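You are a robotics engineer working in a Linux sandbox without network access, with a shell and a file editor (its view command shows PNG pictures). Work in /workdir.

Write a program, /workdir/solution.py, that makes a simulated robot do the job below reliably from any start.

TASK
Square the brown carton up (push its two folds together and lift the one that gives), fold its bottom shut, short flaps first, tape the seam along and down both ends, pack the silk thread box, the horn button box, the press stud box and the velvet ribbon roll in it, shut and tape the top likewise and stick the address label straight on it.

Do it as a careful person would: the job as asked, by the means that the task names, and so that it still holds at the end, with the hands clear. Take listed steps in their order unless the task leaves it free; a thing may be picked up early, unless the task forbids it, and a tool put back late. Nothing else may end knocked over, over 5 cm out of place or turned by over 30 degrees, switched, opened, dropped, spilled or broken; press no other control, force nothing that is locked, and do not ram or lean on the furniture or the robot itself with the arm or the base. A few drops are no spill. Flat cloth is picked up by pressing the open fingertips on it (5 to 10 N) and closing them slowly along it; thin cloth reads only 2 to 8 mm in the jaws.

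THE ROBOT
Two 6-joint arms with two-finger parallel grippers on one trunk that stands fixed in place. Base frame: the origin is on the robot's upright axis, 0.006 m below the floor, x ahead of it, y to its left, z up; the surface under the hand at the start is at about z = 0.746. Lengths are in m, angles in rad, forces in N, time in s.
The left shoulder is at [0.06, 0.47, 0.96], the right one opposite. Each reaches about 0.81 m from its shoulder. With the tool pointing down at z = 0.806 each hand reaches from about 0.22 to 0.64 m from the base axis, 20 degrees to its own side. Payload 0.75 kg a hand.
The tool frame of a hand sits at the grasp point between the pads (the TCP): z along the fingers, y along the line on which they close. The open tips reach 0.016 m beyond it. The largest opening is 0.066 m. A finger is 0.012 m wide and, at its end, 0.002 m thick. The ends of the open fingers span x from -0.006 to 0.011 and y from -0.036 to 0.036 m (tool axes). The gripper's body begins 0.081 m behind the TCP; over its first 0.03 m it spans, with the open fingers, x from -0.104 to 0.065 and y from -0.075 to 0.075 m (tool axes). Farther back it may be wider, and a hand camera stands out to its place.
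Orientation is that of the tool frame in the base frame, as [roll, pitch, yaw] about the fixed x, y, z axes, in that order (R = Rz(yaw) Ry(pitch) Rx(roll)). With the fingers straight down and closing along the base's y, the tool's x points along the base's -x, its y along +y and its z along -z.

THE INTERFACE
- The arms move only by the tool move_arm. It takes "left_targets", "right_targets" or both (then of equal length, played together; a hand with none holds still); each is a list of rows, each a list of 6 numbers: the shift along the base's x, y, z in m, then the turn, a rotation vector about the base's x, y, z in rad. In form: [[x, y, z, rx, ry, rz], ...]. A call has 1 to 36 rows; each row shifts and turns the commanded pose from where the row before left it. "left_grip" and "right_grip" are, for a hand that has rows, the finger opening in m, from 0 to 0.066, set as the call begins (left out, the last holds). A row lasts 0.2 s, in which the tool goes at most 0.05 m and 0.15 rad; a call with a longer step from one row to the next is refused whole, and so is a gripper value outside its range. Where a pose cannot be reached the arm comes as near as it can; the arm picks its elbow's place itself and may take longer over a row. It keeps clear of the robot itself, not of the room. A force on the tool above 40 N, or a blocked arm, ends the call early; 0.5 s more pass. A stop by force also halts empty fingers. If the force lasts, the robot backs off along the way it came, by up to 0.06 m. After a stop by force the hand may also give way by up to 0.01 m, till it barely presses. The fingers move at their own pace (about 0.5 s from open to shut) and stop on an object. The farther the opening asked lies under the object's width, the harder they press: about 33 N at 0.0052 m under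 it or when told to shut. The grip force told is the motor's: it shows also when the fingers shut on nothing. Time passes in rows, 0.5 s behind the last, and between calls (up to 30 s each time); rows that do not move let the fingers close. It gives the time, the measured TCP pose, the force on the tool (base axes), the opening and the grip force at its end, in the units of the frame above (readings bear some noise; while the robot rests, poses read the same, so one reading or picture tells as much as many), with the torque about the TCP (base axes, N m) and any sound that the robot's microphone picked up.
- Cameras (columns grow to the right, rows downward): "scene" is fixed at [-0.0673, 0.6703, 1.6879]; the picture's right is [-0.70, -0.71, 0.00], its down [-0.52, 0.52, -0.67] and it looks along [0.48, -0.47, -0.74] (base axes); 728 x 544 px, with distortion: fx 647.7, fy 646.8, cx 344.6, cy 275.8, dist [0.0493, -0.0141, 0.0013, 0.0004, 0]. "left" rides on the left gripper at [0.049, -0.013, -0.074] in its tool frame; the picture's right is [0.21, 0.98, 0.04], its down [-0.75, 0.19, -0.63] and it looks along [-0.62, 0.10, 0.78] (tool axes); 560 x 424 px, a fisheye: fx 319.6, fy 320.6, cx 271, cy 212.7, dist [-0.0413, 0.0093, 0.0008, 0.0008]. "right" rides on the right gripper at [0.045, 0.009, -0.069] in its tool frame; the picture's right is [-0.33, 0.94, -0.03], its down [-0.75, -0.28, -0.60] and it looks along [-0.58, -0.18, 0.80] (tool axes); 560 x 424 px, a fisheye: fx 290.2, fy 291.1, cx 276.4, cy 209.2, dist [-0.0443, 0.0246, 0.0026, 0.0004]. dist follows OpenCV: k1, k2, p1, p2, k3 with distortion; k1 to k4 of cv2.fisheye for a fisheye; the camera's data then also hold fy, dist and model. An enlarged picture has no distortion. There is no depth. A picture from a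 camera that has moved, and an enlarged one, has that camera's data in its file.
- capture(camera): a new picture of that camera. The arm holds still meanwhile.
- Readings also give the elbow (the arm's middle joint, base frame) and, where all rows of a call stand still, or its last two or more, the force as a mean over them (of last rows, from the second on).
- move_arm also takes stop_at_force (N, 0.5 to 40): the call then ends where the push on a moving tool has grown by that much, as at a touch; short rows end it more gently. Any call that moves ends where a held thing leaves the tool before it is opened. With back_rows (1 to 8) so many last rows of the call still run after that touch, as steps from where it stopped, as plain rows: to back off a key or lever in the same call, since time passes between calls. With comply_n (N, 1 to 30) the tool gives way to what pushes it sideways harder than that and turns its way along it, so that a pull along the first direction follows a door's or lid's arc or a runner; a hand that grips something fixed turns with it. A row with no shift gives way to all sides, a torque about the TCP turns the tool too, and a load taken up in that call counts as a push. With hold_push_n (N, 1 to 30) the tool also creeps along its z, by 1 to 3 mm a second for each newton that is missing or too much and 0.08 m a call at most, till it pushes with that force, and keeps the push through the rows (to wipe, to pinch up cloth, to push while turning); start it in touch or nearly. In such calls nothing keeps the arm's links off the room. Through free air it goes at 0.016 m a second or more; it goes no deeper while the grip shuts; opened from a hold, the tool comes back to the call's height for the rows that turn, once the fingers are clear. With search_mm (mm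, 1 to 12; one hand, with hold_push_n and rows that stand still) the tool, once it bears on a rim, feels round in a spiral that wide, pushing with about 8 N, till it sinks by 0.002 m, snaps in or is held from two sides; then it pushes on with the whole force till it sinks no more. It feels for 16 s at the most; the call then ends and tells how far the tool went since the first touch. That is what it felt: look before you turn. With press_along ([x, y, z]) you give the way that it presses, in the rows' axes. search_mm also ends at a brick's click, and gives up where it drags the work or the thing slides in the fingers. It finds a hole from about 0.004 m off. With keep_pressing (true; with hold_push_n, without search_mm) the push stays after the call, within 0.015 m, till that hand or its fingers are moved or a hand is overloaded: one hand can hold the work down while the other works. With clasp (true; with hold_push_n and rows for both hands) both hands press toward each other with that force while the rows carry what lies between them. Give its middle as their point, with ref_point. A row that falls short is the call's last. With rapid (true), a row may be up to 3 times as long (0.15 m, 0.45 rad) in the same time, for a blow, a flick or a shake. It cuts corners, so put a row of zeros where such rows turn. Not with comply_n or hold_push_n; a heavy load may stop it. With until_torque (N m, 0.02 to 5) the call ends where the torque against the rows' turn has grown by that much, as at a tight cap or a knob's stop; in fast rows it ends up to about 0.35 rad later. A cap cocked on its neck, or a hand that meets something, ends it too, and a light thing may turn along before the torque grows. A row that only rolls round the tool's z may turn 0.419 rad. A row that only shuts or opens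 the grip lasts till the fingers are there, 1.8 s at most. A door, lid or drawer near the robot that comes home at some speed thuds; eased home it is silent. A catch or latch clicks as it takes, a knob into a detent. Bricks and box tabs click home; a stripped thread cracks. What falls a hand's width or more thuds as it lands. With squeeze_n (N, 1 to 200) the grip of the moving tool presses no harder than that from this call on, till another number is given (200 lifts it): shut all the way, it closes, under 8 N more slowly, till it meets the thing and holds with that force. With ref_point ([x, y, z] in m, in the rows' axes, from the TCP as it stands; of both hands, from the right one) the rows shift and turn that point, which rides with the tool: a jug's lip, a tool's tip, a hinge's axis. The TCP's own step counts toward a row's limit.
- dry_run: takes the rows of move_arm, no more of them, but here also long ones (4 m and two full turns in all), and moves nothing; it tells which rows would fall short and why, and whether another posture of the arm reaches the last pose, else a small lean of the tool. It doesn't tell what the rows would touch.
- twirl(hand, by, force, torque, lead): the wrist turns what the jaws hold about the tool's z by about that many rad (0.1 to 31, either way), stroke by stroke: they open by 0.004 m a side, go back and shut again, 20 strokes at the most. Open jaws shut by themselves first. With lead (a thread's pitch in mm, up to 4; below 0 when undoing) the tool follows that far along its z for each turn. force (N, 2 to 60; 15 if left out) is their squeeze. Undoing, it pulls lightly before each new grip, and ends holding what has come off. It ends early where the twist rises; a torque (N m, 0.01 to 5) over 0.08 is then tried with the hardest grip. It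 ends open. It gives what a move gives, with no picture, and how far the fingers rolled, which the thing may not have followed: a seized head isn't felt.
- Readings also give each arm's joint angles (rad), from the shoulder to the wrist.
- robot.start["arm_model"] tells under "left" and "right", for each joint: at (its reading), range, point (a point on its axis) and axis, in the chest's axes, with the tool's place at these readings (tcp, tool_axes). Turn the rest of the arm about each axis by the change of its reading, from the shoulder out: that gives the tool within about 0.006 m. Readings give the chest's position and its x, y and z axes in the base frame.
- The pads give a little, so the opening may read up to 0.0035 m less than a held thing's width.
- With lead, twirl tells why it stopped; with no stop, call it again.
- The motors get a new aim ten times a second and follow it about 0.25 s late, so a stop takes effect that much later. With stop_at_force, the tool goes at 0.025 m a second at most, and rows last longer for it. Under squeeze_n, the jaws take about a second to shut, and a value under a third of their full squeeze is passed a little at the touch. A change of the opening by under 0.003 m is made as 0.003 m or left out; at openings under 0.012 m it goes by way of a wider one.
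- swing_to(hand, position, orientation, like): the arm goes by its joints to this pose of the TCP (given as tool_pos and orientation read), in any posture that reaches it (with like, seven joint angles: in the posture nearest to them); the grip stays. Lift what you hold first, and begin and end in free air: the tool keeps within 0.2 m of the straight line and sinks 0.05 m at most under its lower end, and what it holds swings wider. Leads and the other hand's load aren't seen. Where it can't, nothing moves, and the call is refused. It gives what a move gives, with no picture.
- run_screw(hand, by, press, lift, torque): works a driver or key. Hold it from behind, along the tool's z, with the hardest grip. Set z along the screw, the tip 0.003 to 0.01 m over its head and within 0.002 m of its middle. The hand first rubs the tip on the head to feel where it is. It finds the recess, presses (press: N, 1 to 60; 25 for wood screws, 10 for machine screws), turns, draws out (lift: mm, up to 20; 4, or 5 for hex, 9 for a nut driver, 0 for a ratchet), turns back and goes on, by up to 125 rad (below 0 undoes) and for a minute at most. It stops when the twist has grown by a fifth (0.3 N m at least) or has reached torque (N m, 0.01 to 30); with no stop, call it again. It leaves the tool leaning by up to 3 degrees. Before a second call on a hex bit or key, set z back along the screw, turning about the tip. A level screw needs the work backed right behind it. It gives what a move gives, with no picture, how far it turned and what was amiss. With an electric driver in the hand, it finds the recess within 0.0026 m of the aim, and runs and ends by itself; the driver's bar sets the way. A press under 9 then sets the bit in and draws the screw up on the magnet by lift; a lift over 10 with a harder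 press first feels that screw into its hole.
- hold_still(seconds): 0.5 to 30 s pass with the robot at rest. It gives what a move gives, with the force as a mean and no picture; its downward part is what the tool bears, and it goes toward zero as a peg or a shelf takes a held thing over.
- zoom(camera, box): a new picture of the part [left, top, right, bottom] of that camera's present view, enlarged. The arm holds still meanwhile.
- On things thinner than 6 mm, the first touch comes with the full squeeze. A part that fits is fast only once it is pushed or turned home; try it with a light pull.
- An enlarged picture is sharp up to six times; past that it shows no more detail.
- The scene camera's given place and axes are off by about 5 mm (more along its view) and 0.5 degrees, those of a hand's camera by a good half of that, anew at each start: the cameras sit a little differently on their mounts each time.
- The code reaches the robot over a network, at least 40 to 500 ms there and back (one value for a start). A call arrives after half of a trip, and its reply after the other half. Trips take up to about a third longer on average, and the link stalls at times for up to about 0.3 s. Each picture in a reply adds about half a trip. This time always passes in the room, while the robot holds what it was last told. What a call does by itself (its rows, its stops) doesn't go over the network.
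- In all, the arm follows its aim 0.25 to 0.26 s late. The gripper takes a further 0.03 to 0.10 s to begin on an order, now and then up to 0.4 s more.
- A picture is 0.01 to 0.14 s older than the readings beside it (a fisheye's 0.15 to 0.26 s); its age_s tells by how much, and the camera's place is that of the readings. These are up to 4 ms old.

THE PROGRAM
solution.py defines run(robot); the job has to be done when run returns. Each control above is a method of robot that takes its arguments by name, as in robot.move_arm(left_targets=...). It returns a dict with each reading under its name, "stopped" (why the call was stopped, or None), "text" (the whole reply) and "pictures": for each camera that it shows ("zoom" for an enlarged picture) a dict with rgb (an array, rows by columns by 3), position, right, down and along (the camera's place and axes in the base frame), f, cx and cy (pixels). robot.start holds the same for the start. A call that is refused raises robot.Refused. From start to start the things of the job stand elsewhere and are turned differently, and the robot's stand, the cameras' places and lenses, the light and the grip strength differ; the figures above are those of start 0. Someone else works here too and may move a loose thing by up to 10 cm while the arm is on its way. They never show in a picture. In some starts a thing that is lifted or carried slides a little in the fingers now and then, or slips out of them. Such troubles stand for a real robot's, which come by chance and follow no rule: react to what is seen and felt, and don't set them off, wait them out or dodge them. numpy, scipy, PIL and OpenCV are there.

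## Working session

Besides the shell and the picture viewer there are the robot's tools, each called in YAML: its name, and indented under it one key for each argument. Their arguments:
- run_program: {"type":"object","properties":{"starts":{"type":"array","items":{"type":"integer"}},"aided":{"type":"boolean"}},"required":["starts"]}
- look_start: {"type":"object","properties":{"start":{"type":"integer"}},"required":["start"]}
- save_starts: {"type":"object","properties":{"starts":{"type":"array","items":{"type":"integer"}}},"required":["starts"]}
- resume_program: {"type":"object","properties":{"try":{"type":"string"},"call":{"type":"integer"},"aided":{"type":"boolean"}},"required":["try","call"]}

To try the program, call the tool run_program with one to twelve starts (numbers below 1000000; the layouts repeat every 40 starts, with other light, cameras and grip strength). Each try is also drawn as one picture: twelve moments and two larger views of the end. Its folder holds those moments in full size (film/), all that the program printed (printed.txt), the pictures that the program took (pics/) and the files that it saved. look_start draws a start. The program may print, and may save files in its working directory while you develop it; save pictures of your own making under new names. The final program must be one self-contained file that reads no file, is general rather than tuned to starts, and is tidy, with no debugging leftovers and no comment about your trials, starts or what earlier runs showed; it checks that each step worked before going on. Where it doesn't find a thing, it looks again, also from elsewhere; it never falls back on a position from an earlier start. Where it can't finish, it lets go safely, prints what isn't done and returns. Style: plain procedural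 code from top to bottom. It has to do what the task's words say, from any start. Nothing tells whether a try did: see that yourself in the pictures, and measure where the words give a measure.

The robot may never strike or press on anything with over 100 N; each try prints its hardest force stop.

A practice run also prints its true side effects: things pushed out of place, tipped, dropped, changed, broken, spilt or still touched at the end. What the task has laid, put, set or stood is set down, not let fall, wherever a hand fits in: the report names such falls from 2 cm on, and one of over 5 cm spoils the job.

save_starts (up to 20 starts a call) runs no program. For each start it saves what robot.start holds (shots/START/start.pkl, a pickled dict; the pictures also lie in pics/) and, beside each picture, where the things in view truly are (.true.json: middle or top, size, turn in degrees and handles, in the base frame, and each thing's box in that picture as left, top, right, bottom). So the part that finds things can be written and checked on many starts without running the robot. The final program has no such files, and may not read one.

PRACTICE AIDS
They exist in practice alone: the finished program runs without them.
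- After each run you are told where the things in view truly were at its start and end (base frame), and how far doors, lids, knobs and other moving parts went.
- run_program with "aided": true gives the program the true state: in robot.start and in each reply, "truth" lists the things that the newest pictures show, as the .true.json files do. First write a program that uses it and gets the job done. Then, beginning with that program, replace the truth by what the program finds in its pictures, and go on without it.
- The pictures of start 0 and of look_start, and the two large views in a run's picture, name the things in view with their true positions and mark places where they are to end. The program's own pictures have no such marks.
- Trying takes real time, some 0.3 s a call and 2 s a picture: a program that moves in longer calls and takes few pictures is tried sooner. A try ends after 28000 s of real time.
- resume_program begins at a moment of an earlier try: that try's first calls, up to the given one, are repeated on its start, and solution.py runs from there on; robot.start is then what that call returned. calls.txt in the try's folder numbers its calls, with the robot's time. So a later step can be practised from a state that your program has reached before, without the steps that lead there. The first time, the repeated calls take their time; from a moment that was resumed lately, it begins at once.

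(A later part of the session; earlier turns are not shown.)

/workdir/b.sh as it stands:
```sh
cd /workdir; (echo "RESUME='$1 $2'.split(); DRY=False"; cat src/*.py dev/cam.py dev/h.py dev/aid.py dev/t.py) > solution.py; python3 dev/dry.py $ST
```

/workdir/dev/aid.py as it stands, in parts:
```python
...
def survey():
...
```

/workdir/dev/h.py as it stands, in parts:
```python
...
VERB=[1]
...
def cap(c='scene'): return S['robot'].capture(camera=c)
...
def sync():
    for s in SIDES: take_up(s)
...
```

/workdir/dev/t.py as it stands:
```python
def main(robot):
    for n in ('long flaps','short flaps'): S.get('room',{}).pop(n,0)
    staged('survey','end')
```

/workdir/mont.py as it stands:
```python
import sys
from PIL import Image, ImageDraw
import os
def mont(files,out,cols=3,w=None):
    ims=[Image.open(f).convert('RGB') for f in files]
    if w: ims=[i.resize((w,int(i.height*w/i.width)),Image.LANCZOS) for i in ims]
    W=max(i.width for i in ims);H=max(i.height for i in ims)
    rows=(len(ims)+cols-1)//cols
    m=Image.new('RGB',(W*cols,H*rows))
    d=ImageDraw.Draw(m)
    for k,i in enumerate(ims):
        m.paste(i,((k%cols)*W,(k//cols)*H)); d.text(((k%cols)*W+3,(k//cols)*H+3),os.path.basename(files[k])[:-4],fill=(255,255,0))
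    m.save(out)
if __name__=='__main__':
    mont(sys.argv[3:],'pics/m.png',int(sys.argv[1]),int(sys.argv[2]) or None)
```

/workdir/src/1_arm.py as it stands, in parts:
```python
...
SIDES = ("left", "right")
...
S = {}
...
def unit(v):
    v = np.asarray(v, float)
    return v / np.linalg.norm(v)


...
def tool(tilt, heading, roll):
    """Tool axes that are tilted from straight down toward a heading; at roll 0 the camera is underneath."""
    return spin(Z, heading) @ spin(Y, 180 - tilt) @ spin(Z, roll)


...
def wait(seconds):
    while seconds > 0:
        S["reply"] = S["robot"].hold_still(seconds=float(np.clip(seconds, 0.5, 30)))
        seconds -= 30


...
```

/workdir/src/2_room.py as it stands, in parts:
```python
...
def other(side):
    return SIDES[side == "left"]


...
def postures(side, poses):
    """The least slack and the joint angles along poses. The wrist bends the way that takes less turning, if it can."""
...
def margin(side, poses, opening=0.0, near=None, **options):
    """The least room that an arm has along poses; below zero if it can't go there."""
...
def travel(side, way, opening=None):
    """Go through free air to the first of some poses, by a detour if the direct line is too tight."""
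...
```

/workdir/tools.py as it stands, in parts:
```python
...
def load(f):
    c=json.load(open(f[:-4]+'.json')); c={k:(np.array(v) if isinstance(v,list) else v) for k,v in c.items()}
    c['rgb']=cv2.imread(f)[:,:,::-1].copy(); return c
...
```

```bash
cd /workdir && cat dev/aid.py dev/h.py dev/cam.py dev/dry.py; cat tools.py st.py p.sh
```

```text
def tblock(n):
    t=S['T'][n]; return [(np.array(t['centre']),rot(Z*t['yaw']*D),np.array(t['size'])/2)]
def survey():
    o,B=S['board']=tboard(); S['gun']=gunframe()
    S['room']={'board':[block(o,B,(-200,-600,-100),(600,600,0))],'feeder':[block(o,B,(42,240,0),(165,360,76))],'label':[block(o,B,(22,262,72),(137,338,77))],
      'leaflet':[block(o+B@[0.2,0,-0.012],B@rot(Y*30*D),(0,-280,0),(100,340,300))],'gun':gun_blocks(*gunframe())}
    if not DRY and any(n not in S['T'] for n in GOODS+('brown carton left wall',)): rest(*SIDES); cap(); cap('left')
    for n in GOODS:
        if n not in S['T']: S['T'][n]=dict(centre=o+B@[0.09,0.41,0.014],yaw=0,size=[.07,.042,.028]); print('MISSING',n)
        S['room'][n]=tblock(n)
    find_flat()
def find_flat():
    if 'brown carton left wall' in S['T']: S['flat']=flat()
    else: o,B=S['board']; S['flat']=o+B@[0.005,0.18,0],B
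    S['room']['walls']=[block(*S['flat'],(-126,-362,0),(126,0,12))]
def find_good(name,side):
    if not DRY:
        cap(side); old=S['room'][name][0]; S['room'][name]=tblock(name)
        if 'roll' in name: c,k,h=S['room'][name][0]; S['room'][name]=[(c,old[1],h)]
        say(name,'off',((S['room'][name][0][0]-old[0])*1000).round(),'tilt',S['T'][name]['tilt'])
def find_lying(c,k):
    if DRY: return c,k
    cap(); c2,K=tcarton(); say('lying off',((c2-c)*1000).round()); return c2,spin(Z,heading_of(K[:,1])-90)@spin(Y,-90)
def find_carton():
    if DRY: return
    fresh={t['name']:t for t in cap()['truth']}; c0,k0=S['carton']; up=c0[2]-S['board'][0][2]>0.08; sg=1 if up else -1
    at={'':(-sg*HALF[0],0,0),' back wall':(sg*HALF[0],0,0),' left wall':(0,HALF[1],0),' right wall':(0,-HALF[1],0)}
    at=[(np.array(v),np.array(fresh['brown carton'+n]['centre'])) for n,v in at.items() if 'brown carton'+n in fresh]
    v=least_squares(lambda v:np.r_[np.ravel([(c0+[v[0],v[1],0]+spin(Z,v[2])@k0@a-b)[:2] for a,b in at]),v[2]*1e-5],np.zeros(3)).x
    c,k=c0+[v[0],v[1],0],spin(Z,v[2])@k0
    fl=[ang(n+(' bottom' if up else ' top')) if f"brown carton {n} {'bottom' if up else 'top'} flap" in fresh else a for n,a in zip(('back','left','front','right') if up else ('front','left','back','right'),S['flaps'])]
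    say('carton off',(k0.T@(c-c0)*1000).round(),round(v[2]),len(at),np.round(fl)); note_carton(c,k,fl)
def find_gun():
    if DRY: return
    cap('right'); t=S['T']['red tape gun']; S['gun']=np.r_[t['centre'][:2],S['board'][0][2]],spin(Z,t['yaw'])
def find_roller(keep=True):
    if DRY: return
    if keep: cap('right')
    t=S['T']['red tape gun']; p,m=pose('right'); G0=m@S['roller'][1]
    h=np.array(t['handles'][0]) if 'handles' in t else None
    def res(v):
        G=rot(v)@G0; r=[np.arccos(G[2,2])-t['tilt']*D,np.cross(G[:,0],[np.cos(t['yaw']*D),np.sin(t['yaw']*D),0])[2],*(v*0.02)]
        if h is not None: r+=list((h-t['centre']-G@[-0.094,-0.017,0])/0.095)
        else: r+=list(np.cross(G[:,1],G0[:,1])*0.2)
        return r
    s=least_squares(res,np.zeros(3)); G=rot(s.x)@G0; R=t['centre']+G@[0.141,-0.051,0]
    d=np.degrees(rotvec(G0.T@G)).round().astype(int); c,K=S['carton']
    say('gun slip',d,'roller',(K.T@(R-c-Z*LID)*1000).round().astype(int),'off',(K.T@(R-p-m@S['roller'][0])*1000).round().astype(int),'H' if h is not None else '')
    if keep: S['roller']=m.T@(R-p),m.T@G
def find_label():
    o,B=S['board']
    if DRY or 'address label' not in S['T']: return o+B@[0.023,0.3,0.075],B
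    return np.array(S['T']['address label']['centre'])-B[:,0]*0.057,B
STAGES='survey room square stand brace fold1 tape1 turn open silk horn press velvet fold2 tape2 label end'.split()
class Done(Exception): pass
def staged(first='survey',last='end'):
    def stage(n):
        if STAGES.index(n)<STAGES.index(first): return False
        S['robot'].dump(); print('STAGE',n,'at',S['robot'].n)
        if STAGES.index(n)>STAGES.index(last): raise Done
        return True
    try: job(stage)
    except Done: pass
_choose=choose
def choose(what,options,score,enough=0.015,least=0.002):
    t=time.time(); b=_choose(what,options,score,enough,least); s=score(b)
    if s<enough or time.time()-t>3: print(f'   TIGHT {what}: {s*1000:.0f} ({time.time()-t:.0f}s)')
    return b
_margin=margin; CALLS=[]
def margin(side,poses,opening=0.0,near=None,**o):
    v=_margin(side,poses,opening,near,**o); CALLS.append((v,side,poses,opening,near,o)); del CALLS[:-1500]; return v
def explain(side,poses,opening,near,o):
    global LOW,HIGH
    out=[]; bad=0
    for j,at in enumerate(poses):
        lo,hi=LOW,HIGH; LOW,HIGH=lo-9,hi+9; q=posture(side,*at); LOW,HIGH=lo,hi; qq=postures(side,poses)[1]; q=qq[j] if qq else q
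        if q is None: d=np.linalg.norm(at[0]-at[1]@(Z*HAND+TIP)-SHOULDER[side]); out.append(f'far{d*1000:.0f}'); bad=max(bad,d-0.59); continue
        s=np.minimum(q-LOW,HIGH-q); c={f'q{s.argmin()}={q[s.argmin()]:.2f}':slack(q)}; sk=set(S['room'])
        c['robot']=clearance(side,q,opening,skip=sk,beside=o.get('beside',()))
        if near: c['near']=clearance(side,q,opening,skip=sk,near=near[j])
        for n in S['room']:
            if n not in o.get('skip',()): c[n]=clearance(side,q,opening,skip=sk-{n},touch=o.get('touch',()))
        n=min(c,key=c.get); out.append(f'{n}:{c[n]*1000:.0f}' if c[n]<0.012 else f'({q[3]:.1f},{q[4]:.1f},{q[5]:.1f})' if j in(0,len(poses)-1) else '.'); bad=max(bad,0.012-c[n])
    return bad,side[0]+' z'+str(poses[0][1][:,2].round(2))+' '+' '.join(out)
def why(n=3):
    for side in SIDES:
        for b,t in sorted(explain(*c[1:]) for c in CALLS if c[1]==side and c[0]<0.012)[:n]: print('   WHY',t)
_choose2=choose
def choose(what,options,score,enough=0.015,least=0.002):
    if not isinstance(options,type(x for x in ())) or 'flaps' not in what and 'turn the' not in what: CALLS.clear()
    try: b=_choose2(what,options,score,enough,least)
    except Trouble:
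        if os.environ.get('W'): why()
        raise
    finally: CALLS.clear()
    if os.environ.get('W') and score(b)<enough: why(1)
    return b
_move=move
def slowly(n):
    """split the next moves into single poses, for n calls"""
    global move
    left=[n]
    def f(l=None,r=None,**k):
        l=k.pop('left',l); r=k.pop('right',r)
        if k.get('step')==0.045: return _move(l,r,**k)
        for i in range(len(l or r)):
            _move(l and [l[i]],r and [r[i]],**k); left[0]-=1
            if left[0]==0: peek(S['carton'][0]+Z*0.08,0.13); raise Done
        return True
    move=f
def view(side,target,heading,tilts=(60,50,70,40),ds=(0.1,0.14,0.07,0.2)):
    def at(o):
        m=tool(o[1],heading+o[0],o[3]); return target-m@[0.01,0,o[2]],m
    travel(side,[at(choose('look',product((0,20,-20,40,-40),tilts,ds,(180,90,-90,0)),lambda o:margin(side,[at(o)],0.066,beside=resting(other(side)))))],0.066); return cap(side)




import pickle, os, time, traceback, warnings
warnings.simplefilter('ignore')
np.set_printoptions(precision=4,suppress=True,linewidth=200)
D=DEG
DOWN=np.diag([-1.,1,-1])
VERB=[1]
class Wrap:
    def __init__(s,r,n): s.r=r; s.n=n; s.Refused=r.Refused; s.start=r.start; s.f=open('state.pkl','wb'); s.last=None; s.mid=False
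    def dump(s):
        if s.last and VERB[0]:
            r=S['reply']; k,kw=s.last; o=''
            for h in SIDES:
                if h+'_targets' in kw or kw.get('hand')==h:
                    a,b=pose(h); p,m=aim(h)
                    o+=f"{h[0].upper()}{(a*1000).round().astype(int)} e{((a-p)*1000).round().astype(int)} {np.degrees(np.linalg.norm(rotvec(b@m.T))):.0f}d F{np.round(r[h+'_contact_force']).astype(int)} g{r[h+'_grip_width']*1000:.1f} "
            if o and not s.mid: print(s.n,' '.join(o.split()),r['stopped'] or '','REACH' if 'out of reach' in r['text'] else '',*[f'{k}: {v}' for k,v in r.items() if not k.startswith(('left_','right_','chest')) and 'allow' not in k and 'stop' not in k and k not in('stopped','text','time','arm_model','truth','pictures')],tline())
        s.last=None
        d={k:v for k,v in S.items() if k not in('robot','shots')}; d['reply']={k:v for k,v in d['reply'].items() if k not in('pictures','truth')}
        pickle.dump((s.n,d),s.f); s.f.flush()
    def __getattr__(s,k):
        def f(**kw):
            s.dump(); assert not S['reply'].get('stopped') or S.get('stops_ok'); s.n+=1; r=getattr(s.r,k)(**kw); s.last=(k,kw); s.mid=len(kw.get('left_targets',kw.get('right_targets',[])))==36 and not r['stopped']; truth(r); return r
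        return f
def truth(r):
    S.setdefault('T',{}).update({t['name']:t for t in r.get('truth',[])})
    for t in r.get('truth',[]):
        if t['name'].endswith('wall'): S['wall']=180-t['now'] if 'back' in t['name'] else t['now']
def tline():
    o=f"| W{wall():.1f} "; T=S['T']
    for n in sorted(T):
        t=T[n]
        if 'now' in t:
            if abs(t['now'])>2.5 and 'wall' not in n: o+=''.join(w[0] for w in n.split()[2:4]).upper()+f"={t['now']:.0f} "
        elif n in('brown carton','red tape gun')[:S.get('tn',1)]: o+=f"{n.split()[-1][0]}{[round(1000*v) for v in t.get('centre',t.get('top'))]} y{t.get('yaw'):.0f} t{t.get('tilt')} ".replace(', ',',')
    if o==S.get('tline'): return ''
    S['tline']=o
    return o
def say(*a):
    S['robot'].dump(); print('  ',*a,tline())
def run(robot):
    n=0; S['reply']=robot.start
    for s in SIDES: S[s]={}; reset_aim(s)
    if RESUME:
        n=int(RESUME[1]); f=open(f'/workdir/runs/{RESUME[0]}/state.pkl','rb')
        while True:
            i,d=pickle.load(f)
            if i==n: break
        if 'r' in d:
            for s in SIDES: p,m=d.pop(s); reset_aim(s,(p+m@TIP,m))
            d.pop('r')
        S.update(d); S['reply']=robot.start
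    else: S['cam']={k:v for k,v in robot.start['pictures']['scene'].items() if k!='rgb'}
    S['robot']=Wrap(robot,n); truth(robot.start)
    try: main(S['robot'])
    except Exception: S['robot'].dump(); print("\n".join(l for l in traceback.format_exc().split("\n") if l.startswith("  File") or not l.startswith(" "))[-500:])
    finally: S['robot'].dump(); print('END',S['robot'].n,round(S['reply']['time'])); print(' '*3000)
def peek(p,half=0.2):
    c=S['cam']; uv=project(c,p); h=half*c['f']/np.dot(np.array(p)-c['position'],c['along'])
    w=h*4/3; u=np.clip(uv[0],w,728-w); v=np.clip(uv[1],h,544-h)
    return S['robot'].zoom(camera='scene',box=[int(max(0,u-w)),int(max(0,v-h)),int(min(728,u+w)),int(min(544,v+h))])
def cap(c='scene'): return S['robot'].capture(camera=c)
def variant(starts):
    b=np.array(S['T']['black project board']['centre'][:2])
    P={0:(.469,-.283),1:(.419,-.157),2:(.42,-.164),3:(.522,-.234),4:(.483,-.283),5:(.483,-.093),6:(.469,-.148),7:(.45,-.178),8:(.485,-.198),9:(.441,-.153),10:(.464,-.194),11:(.482,-.305),12:(.403,-.207),13:(.39,-.405),14:(.479,-.331),15:(.482,-.172),16:(.479,-.136),17:(.504,-.105),18:(.456,-.226),19:(.458,-.123)}
    return int(np.argmin([np.linalg.norm(b-P[s]) for s in starts]))
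def wall(): return S['wall']
def ang(n): return S['T'][f'brown carton {n} flap']['now']
def tboard():
    b=S['T']['black project board']; return np.array(b['centre'])+Z*0.006,rot(Z*(b['yaw']+90)*D)
def tcarton():
    """middle of the walls; axes: x front->back wall, y right->left wall, z toward the bottom flaps"""
    c={k:np.array(S['T'][('brown carton '+k).strip()]['centre']) for k in('','back wall','left wall','right wall')}
    y=unit(c['left wall']-c['right wall']); x=c['back wall']-c['']; x=unit(x-y*(x@y))
    return sum(c.values())/4,np.column_stack([x,y,np.cross(x,y)])
def flat():
    t=S['T']['brown carton left wall']; i=S['T']['brown carton inside']; C=rot(Z*(i['yaw']+90)*D)
    o=np.array(t['centre'])+C@[0,0.075,0]; o[2]=S['T']['black project board']['foot_top_z'][1]
    return o,C
def sync():
    for s in SIDES: take_up(s)
def cstate():
    c,K=tcarton(); say('carton',(c*1000).round(),'x',K[:,0].round(2),'z',K[:,2].round(2))
def qs(side,p,m): print(side,posture(side,p,m))
def gunframe():
    o,B=tboard(); return o+B@[0.007,-0.321,0],B@rot(Z*10*D)
def lean(tilt, heading=90):
    """The direction that is tilt degrees from straight down, toward a heading."""
    t, h = tilt * DEG, heading * DEG
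    return np.array([np.sin(t) * np.cos(h), np.sin(t) * np.sin(h), -np.cos(t)])


def lab():
    t=S['T']['address label']; say('label',t['centre'],t['yaw'],t['tilt'],t['foot_top_z'])


def project(cam, pts):
    d = np.asarray(pts, float) - cam["position"]
    x, y, z = d @ cam["right"], d @ cam["down"], d @ cam["along"]
    k = cam.get("dist")
    if cam.get("model") == "fisheye":
        r = np.hypot(x, y) + 1e-12
        t = np.minimum(np.arctan2(r, z), 1.6)
        s = t * (1 + k[0] * t ** 2 + k[1] * t ** 4 + k[2] * t ** 6 + k[3] * t ** 8) / r
        x, y = x * s, y * s
    else:
        z = np.maximum(z, 1e-3)
        x, y = x / z, y / z
        if k is not None:
            r = np.minimum(x * x + y * y, 1.2)
            s = 1 + k[0] * r + k[1] * r ** 2 + k[4] * r ** 3
            x, y = (x * s + 2 * k[2] * x * y + k[3] * (r + 2 * x * x),
                    y * s + k[2] * (r + 2 * y * y) + 2 * k[3] * x * y)
    return np.stack([cam["cx"] + cam["f"] * x, cam["cy"] + cam.get("fy", cam["f"]) * y], -1)
import sys,os,io,contextlib,json,glob
os.chdir('/tmp'); G={}; exec(compile(open('/workdir/solution.py').read(),'/workdir/solution.py','exec'),G); globals().update(G)
class Fake:
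    class Refused(Exception): pass
    def __init__(s,start):
        if RESUME:
            f=open(f'/workdir/runs/{RESUME[0]}/state.pkl','rb')
            while True:
                i,d=pickle.load(f)
                if i==int(RESUME[1]): break
            s.start=d.get('reply',d.get('r'))
        else:
            s.start=pickle.load(open(f'/workdir/shots/{start}/start.pkl','rb')); s.start['truth']=sum([(lambda t:t if isinstance(t,list) else t['things'])(json.load(open(f))) for f in glob.glob(f'/workdir/shots/{start}/pics/*.true.json')],[])
        s.r=dict(s.start,stopped=None,text=''); s.cmd={}
    def put(s,h,p,m,near):
        s.cmd[h]=p,m; s.r[h+'_tool_pos']=p; s.r[h+'_orientation']=Rotation.from_matrix(m).as_euler('xyz')
        lo,hi=G['LOW'],G['HIGH']; G['LOW'],G['HIGH']=lo-1,hi+1; q=posture(h,p+m@TIP,m,np.sign(near[4])); G['LOW'],G['HIGH']=lo,hi
        if q is not None: s.r[h+'_joint angles']=np.insert(q*MIRROR[h],2,0)
    def move_arm(s,**k):
        s.r=dict(s.r)
        for h in SIDES:
            if h+'_targets' in k:
                p,m=s.cmd.get(h,(S[h]['sent'][0]-S[h]['sent'][1]@TIP,S[h]['sent'][1]))
                for r in k[h+'_targets']: p=p+r[:3]; m=rot(r[3:])@m
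                s.put(h,p,m,sys._getframe(2).f_locals['arms'][h]['q']); n=len(k[h+'_targets'])
                if h+'_grip' in k:
                    w=0.003; tip=p+m@TIP
                    if 'gun' in S and np.linalg.norm(tip-gun_way(0)[-1][0])<0.01: w=0.0216
                    for g in GOODS:
                        if g in S.get('room',{}) and distance(tip[None],S['room'][g])<0: w=2*S['room'][g][0][2][1]
                    s.r[h+'_grip_width']=max(w,k[h+'_grip'])
        s.r['time']+=0.2*n+0.8
        return s.r
    def swing_to(s,hand,position,orientation,like):
        s.r=dict(s.r); s.put(hand,np.array(position),Rotation.from_euler('xyz',orientation).as_matrix(),np.delete(like,2)*MIRROR[hand]); return s.r
    def __getattr__(s,k): return lambda **kw:s.r
o=io.StringIO(); G['DRY']=True; G['lead']=lambda *a:np.zeros(6)
with contextlib.redirect_stdout(o): run(Fake(int(sys.argv[1]) if len(sys.argv)>1 else 7))
t=o.getvalue().strip().split('\n'); print('\n'.join(l[:200] for l in (t if os.environ.get('V') else [l for l in t[-12:] if 'File' not in l or ' in ' in l and not any(w in l for w in (' run',' main',' staged',' job',' choose'))] if any('Trouble' in l or 'Error' in l for l in t) else t[-1:]) if '^^' not in l))
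import json,cv2,numpy as np,sys,glob,pickle,os
np.set_printoptions(precision=4,suppress=True,linewidth=220)
exec(open('/workdir/dev/kin.py').read()); exec(open('/workdir/dev/cam.py').read())
def load(f):
    c=json.load(open(f[:-4]+'.json')); c={k:(np.array(v) if isinstance(v,list) else v) for k,v in c.items()}
    c['rgb']=cv2.imread(f)[:,:,::-1].copy(); return c
def ortho(c,o,ex,ey,xr,yr,res):
    xs=np.arange(xr[0],xr[1],res); ys=np.arange(yr[1],yr[0],-res)
    P=np.array(o)+xs[None,:,None]*np.array(ex)+ys[:,None,None]*np.array(ey)
    uv=project(c,P).astype(np.float32)
    return cv2.remap(c['rgb'],uv[...,0],uv[...,1],cv2.INTER_CUBIC)
def grid(im,xr,yr,res,st=0.02):
    im=im.copy()
    for x in np.arange(np.ceil(xr[0]/st)*st,xr[1],st):
        u=int(round((x-xr[0])/res)); cv2.putText(im,f'{x*1000:.0f}',(u-10,12),0,0.35,(255,255,0),1)
        for y in np.arange(np.ceil(yr[0]/st)*st,yr[1],st):
            v=int(round((yr[1]-y)/res)); cv2.drawMarker(im,(u,v),(0,255,255),cv2.MARKER_CROSS,5); cv2.putText(im,f'{y*1000:.0f}',(2,v+3),0,0.35,(255,255,0),1)
    return im
def save(im,f='/workdir/pics/m.png'): cv2.imwrite(f,np.ascontiguousarray(im[:,:,::-1]))
def gam(im,g=0.6): return (255*(im/255.)**g).astype(np.uint8)
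def jac(side,q):
    J=np.zeros((6,6)); _,_,p,m=fk(side,q)
    for i in range(6):
        d=np.zeros(6); d[i]=1e-6; _,_,p2,m2=fk(side,q+d); J[:3,i]=(p2-p)/1e-6; J[3:,i]=rotvec(m2@m.T)/1e-6
    return J
import pickle,glob,sys
exec(open('/workdir/src/1_arm.py').read()); exec(open('/workdir/src/2_room.py').read()); exec(open('/workdir/src/3_things.py').read())
np.set_printoptions(precision=3,suppress=True,linewidth=200)
def states(run):
    f=open(glob.glob(f'/workdir/runs/{run}*')[0]+'/state.pkl','rb'); o={}
    while True:
        try: i,d=pickle.load(f); o[i]=d
        except EOFError: return o
cd /workdir; n=$(ls -d runs/* | tail -1 | cut -d_ -f1); for d in ${n}_*; do echo "== $d"; grep -v '^ *$' $d/printed.txt | grep -v ' File ' | awk '!/^[0-9]+ [LR]\[/ || /\||heard|stopped|REACH/ || ENVIRON["A"]' | grep -E "${1:-.}" | tail -${2:-200} | sed -E "s/ g0.0//g; s/ [BFLR]B=90//g; s/ [0-9]d//g; s/\[ +/[/g; s/ +/ /g; s/ \(the readings.*measured one//" | cut -c1-200; done
```

```bash
cd /workdir && ls shots/9/pics; python3 mont.py 2 728 shots/9/pics/000_scene.png shots/0/pics/000_scene.png shots/9/pics/000_right.png shots/9/pics/000_left.png; cat shots/9/pics/000_scene.true.json | python3 -c "
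import json,sys
t=json.load(sys.stdin); t=t if isinstance(t,list) else t['things']
for x in t: print(x)" | cut -c1-330
```

```text
000_left.json
000_left.png
000_left.true.json
000_right.json
000_right.png
000_right.true.json
000_scene.json
000_scene.png
000_scene.true.json
{'name': 'brown carton', 'centre': [0.449, -0.078, 0.745], 'size': [0.21, 0.101, 0.004], 'yaw': -93.0, 'tilt': 0, 'foot_top_z': [0.743, 0.746]}
{'name': 'silk thread box', 'centre': [0.343, 0.147, 0.76], 'size': [0.09, 0.048, 0.034], 'yaw': -145.0, 'tilt': 0, 'foot_top_z': [0.743, 0.777], 'box': [259, 231, 306, 278]}
{'name': 'brown carton inside', 'top': [0.405, -0.076, 0.821], 'size': [0.198, 0.138], 'yaw': -93.0}
{'name': 'horn button box', 'centre': [0.376, 0.245, 0.759], 'size': [0.064, 0.051, 0.032], 'yaw': 87.0, 'tilt': 0, 'foot_top_z': [0.743, 0.775], 'box': [276, 207, 299, 237]}
{'name': 'press stud box', 'centre': [0.566, 0.259, 0.757], 'size': [0.074, 0.045, 0.028], 'yaw': 161.0, 'tilt': 0, 'foot_top_z': [0.743, 0.771], 'box': [345, 183, 379, 197]}
{'name': 'velvet ribbon roll', 'centre': [0.427, 0.128, 0.757], 'size': [0.053, 0.053, 0.028], 'yaw': 50.0, 'tilt': 0, 'foot_top_z': [0.743, 0.771], 'box': [313, 237, 338, 264]}
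{'name': 'address label', 'centre': [0.535, 0.143, 0.818], 'size': [0.076, 0.114, 0.0], 'yaw': -93.0, 'tilt': 0, 'foot_top_z': [0.817, 0.819], 'box': [351, 190, 406, 223]}
{'name': 'label feeder', 'centre': [0.561, 0.142, 0.78], 'size': [0.12, 0.118, 0.075], 'yaw': -93.0, 'tilt': 0, 'foot_top_z': [0.743, 0.818], 'box': [348, 182, 423, 256]}
{'name': 'brown carton front bottom flap', 'centre': [0.361, -0.074, 0.745], 'handles': [[0.333, -0.038, 0.745]], 'moves': 'turns', 'axis': [0.05, 1.0, 0.0], 'pivot': [0.399, -0.076, 0.745], 'now': 0.0, 'shut_open': [90.0, 0.0], 'box': [296, 301, 362, 394]}
{'name': 'brown carton left bottom flap', 'centre': [0.366, -0.044, 0.751], 'handles': [[0.335, -0.066, 0.752]], 'moves': 'turns', 'axis': [-0.05, -1.0, 0.03], 'pivot': [0.404, -0.046, 0.751], 'now': 0.0, 'shut_open': [90.0, 0.0], 'box': [297, 289, 364, 360]}
{'name': 'brown carton back bottom flap', 'centre': [0.353, -0.223, 0.754], 'handles': [[0.322, -0.256, 0.754]], 'moves': 'turns', 'axis': [-0.05, -1.0, 0.0], 'pivot': [0.391, -0.225, 0.754], 'now': 0.0, 'shut_open': [90.0, 0.0], 'box': [321, 350, 414, 478]}
{'name': 'brown carton left wall', 'centre': [0.451, -0.048, 0.751], 'moves': 'turns', 'axis': [-1.0, 0.05, 0.0], 'pivot': [0.447, -0.123, 0.752], 'now': 2.0, 'shut_open': [90.0, 0.0], 'box': [335, 276, 414, 347]}
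{'name': 'brown carton right bottom flap', 'centre': [0.356, -0.254, 0.747], 'handles': [[0.327, -0.228, 0.747]], 'moves': 'turns', 'axis': [0.05, 1.0, -0.03], 'pivot': [0.394, -0.256, 0.747], 'now': -0.0, 'shut_open': [90.0, 0.0], 'box': [368, 460, 413, 479]}
{'name': 'black project board', 'centre': [0.441, -0.153, 0.737], 'size': [0.86, 0.36, 0.012], 'yaw': -93.0, 'tilt': 0, 'foot_top_z': [0.731, 0.743], 'box': [257, 203, 633, 546]}
{'name': 'brown carton back wall', 'centre': [0.442, -0.228, 0.754], 'moves': 'turns', 'axis': [-1.0, 0.05, 0.0], 'pivot': [0.437, -0.333, 0.752], 'now': 178.0, 'shut_open': [90.0, 0.0], 'box': [362, 331, 476, 462]}
{'name': 'brown carton right wall', 'centre': [0.44, -0.258, 0.747], 'moves': 'turns', 'axis': [-1.0, 0.05, 0.0], 'pivot': [0.444, -0.183, 0.746], 'now': 2.0, 'shut_open': [90.0, 0.0], 'box': [417, 440, 474, 462]}
```

View /workdir/pics/m.png

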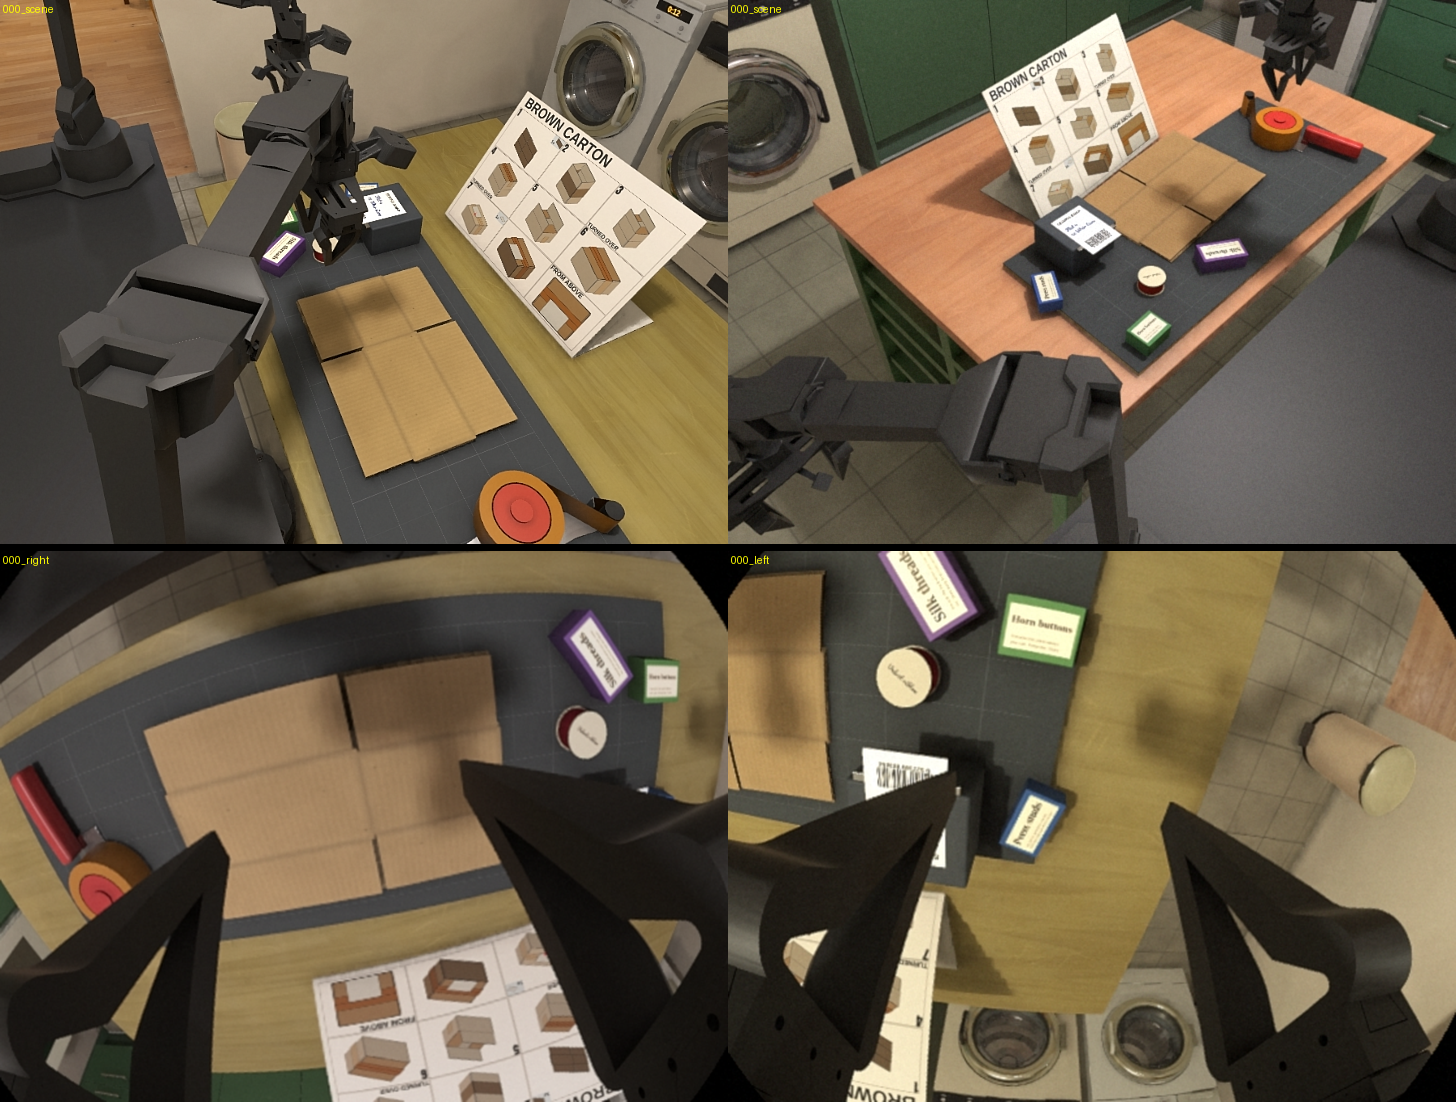

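```bash
cd /workdir && cat > dev/t_cal.py <<'EOF'
def main(robot):
    VERB[0]=0
    S['held']={s:[] for s in SIDES}; sync(); survey()
    o,B=S['board']; rnd=np.random.default_rng(1)
    for side in SIDES[::-1]:
        sg=1 if side=='right' else -1
        travel(other(side),[(np.array([0.3,sg*0.7,1.05]),tool(0,0,0))])
        found=[]
        while len(found)<44:
            t=o+B@[rnd.uniform(-0.05,0.05),rnd.uniform(-0.1,0.1)+(0.17 if side=='left' else -0.05),0]
            m=tool(rnd.uniform(0,85),rnd.uniform(-180,180),rnd.uniform(-180,180))
            d=m@unit([-0.45,0,0.9])
            if d[2]>-0.55: continue
            p=t-d*rnd.uniform(0.22,0.42)-m@[0.045,0,-0.085]
            if margin(side,[(p,m)],0.066)>0.02 and p[2]>o[2]+0.1: found.append((p,m))
        while found:
            q=S[side]['q']; i=int(np.argmin([np.abs(postures(side,[f])[1][0]-q).max()+rnd.uniform(0,0.8) for f in found]))
            travel(side,[found.pop(i)],0.066); wait(0.5); S['reply']=cap(side); print('PIC',robot.n,side)
    cap()
EOF
cp dev/t_cal.py dev/t.py; ST=9 sh b.sh; for s in $(seq 0 19); do python3 - <<EOF
import json,glob,pickle,numpy as np
T={}
for f in glob.glob('shots/$s/pics/*.true.json'):
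    t=json.load(open(f)); T.update({x['name']:x for x in (t if isinstance(t,list) else t['things'])})
c=json.load(open('shots/$s/pics/000_scene.json'))
b=T['black project board']; print($s,b['centre'],b['yaw']+90,'cam',np.round(c['position'],2),round(c['f']))
EOF
done
```

```text
END 271 283
0 [0.469, -0.283, 0.752] 0.0 cam [-0.07  0.67  1.69] 648
1 [0.419, -0.157, 0.739] -11.0 cam [ 0.2  -0.72  1.35] 615
2 [0.42, -0.164, 0.751] 0.0 cam [ 0.1  -0.75  1.85] 725
3 [0.522, -0.234, 0.752] 2.0 cam [0.33 0.66 1.41] 626
4 [0.483, -0.283, 0.751] -5.0 cam [ 0.23 -0.77  1.49] 651
5 [0.483, -0.093, 0.739] 12.0 cam [ 0.45 -0.6   1.48] 588
6 [0.469, -0.148, 0.755] -12.0 cam [ 0.35 -0.68  1.45] 594
7 [0.45, -0.178, 0.747] -6.0 cam [ 0.1  -1.07  1.52] 762
8 [0.485, -0.198, 0.753] 7.0 cam [ 0.38 -0.66  1.59] 658
9 [0.441, -0.153, 0.737] -3.0 cam [ 0.17 -0.58  1.51] 533
10 [0.464, -0.194, 0.737] -1.0 cam [ 0.26 -0.74  1.38] 623
11 [0.482, -0.305, 0.746] -3.0 cam [-0.2   0.66  2.11] 762
12 [0.403, -0.207, 0.755] -10.0 cam [0.28 0.9  1.68] 747
13 [0.39, -0.405, 0.753] -15.0 cam [0.56 0.42 1.47] 670
14 [0.479, -0.331, 0.742] -5.0 cam [ 0.1  -0.46  1.76] 623
15 [0.482, -0.172, 0.743] -13.0 cam [0.51 0.71 1.43] 661
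16 [0.479, -0.136, 0.736] 2.0 cam [0.4  0.7  1.33] 633
17 [0.504, -0.105, 0.75] 14.0 cam [-0.02  0.37  1.57] 591
18 [0.456, -0.226, 0.746] 1.0 cam [0.12 0.84 1.65] 762
19 [0.458, -0.123, 0.739] 13.0 cam [ 0.28 -0.65  1.38] 606
```

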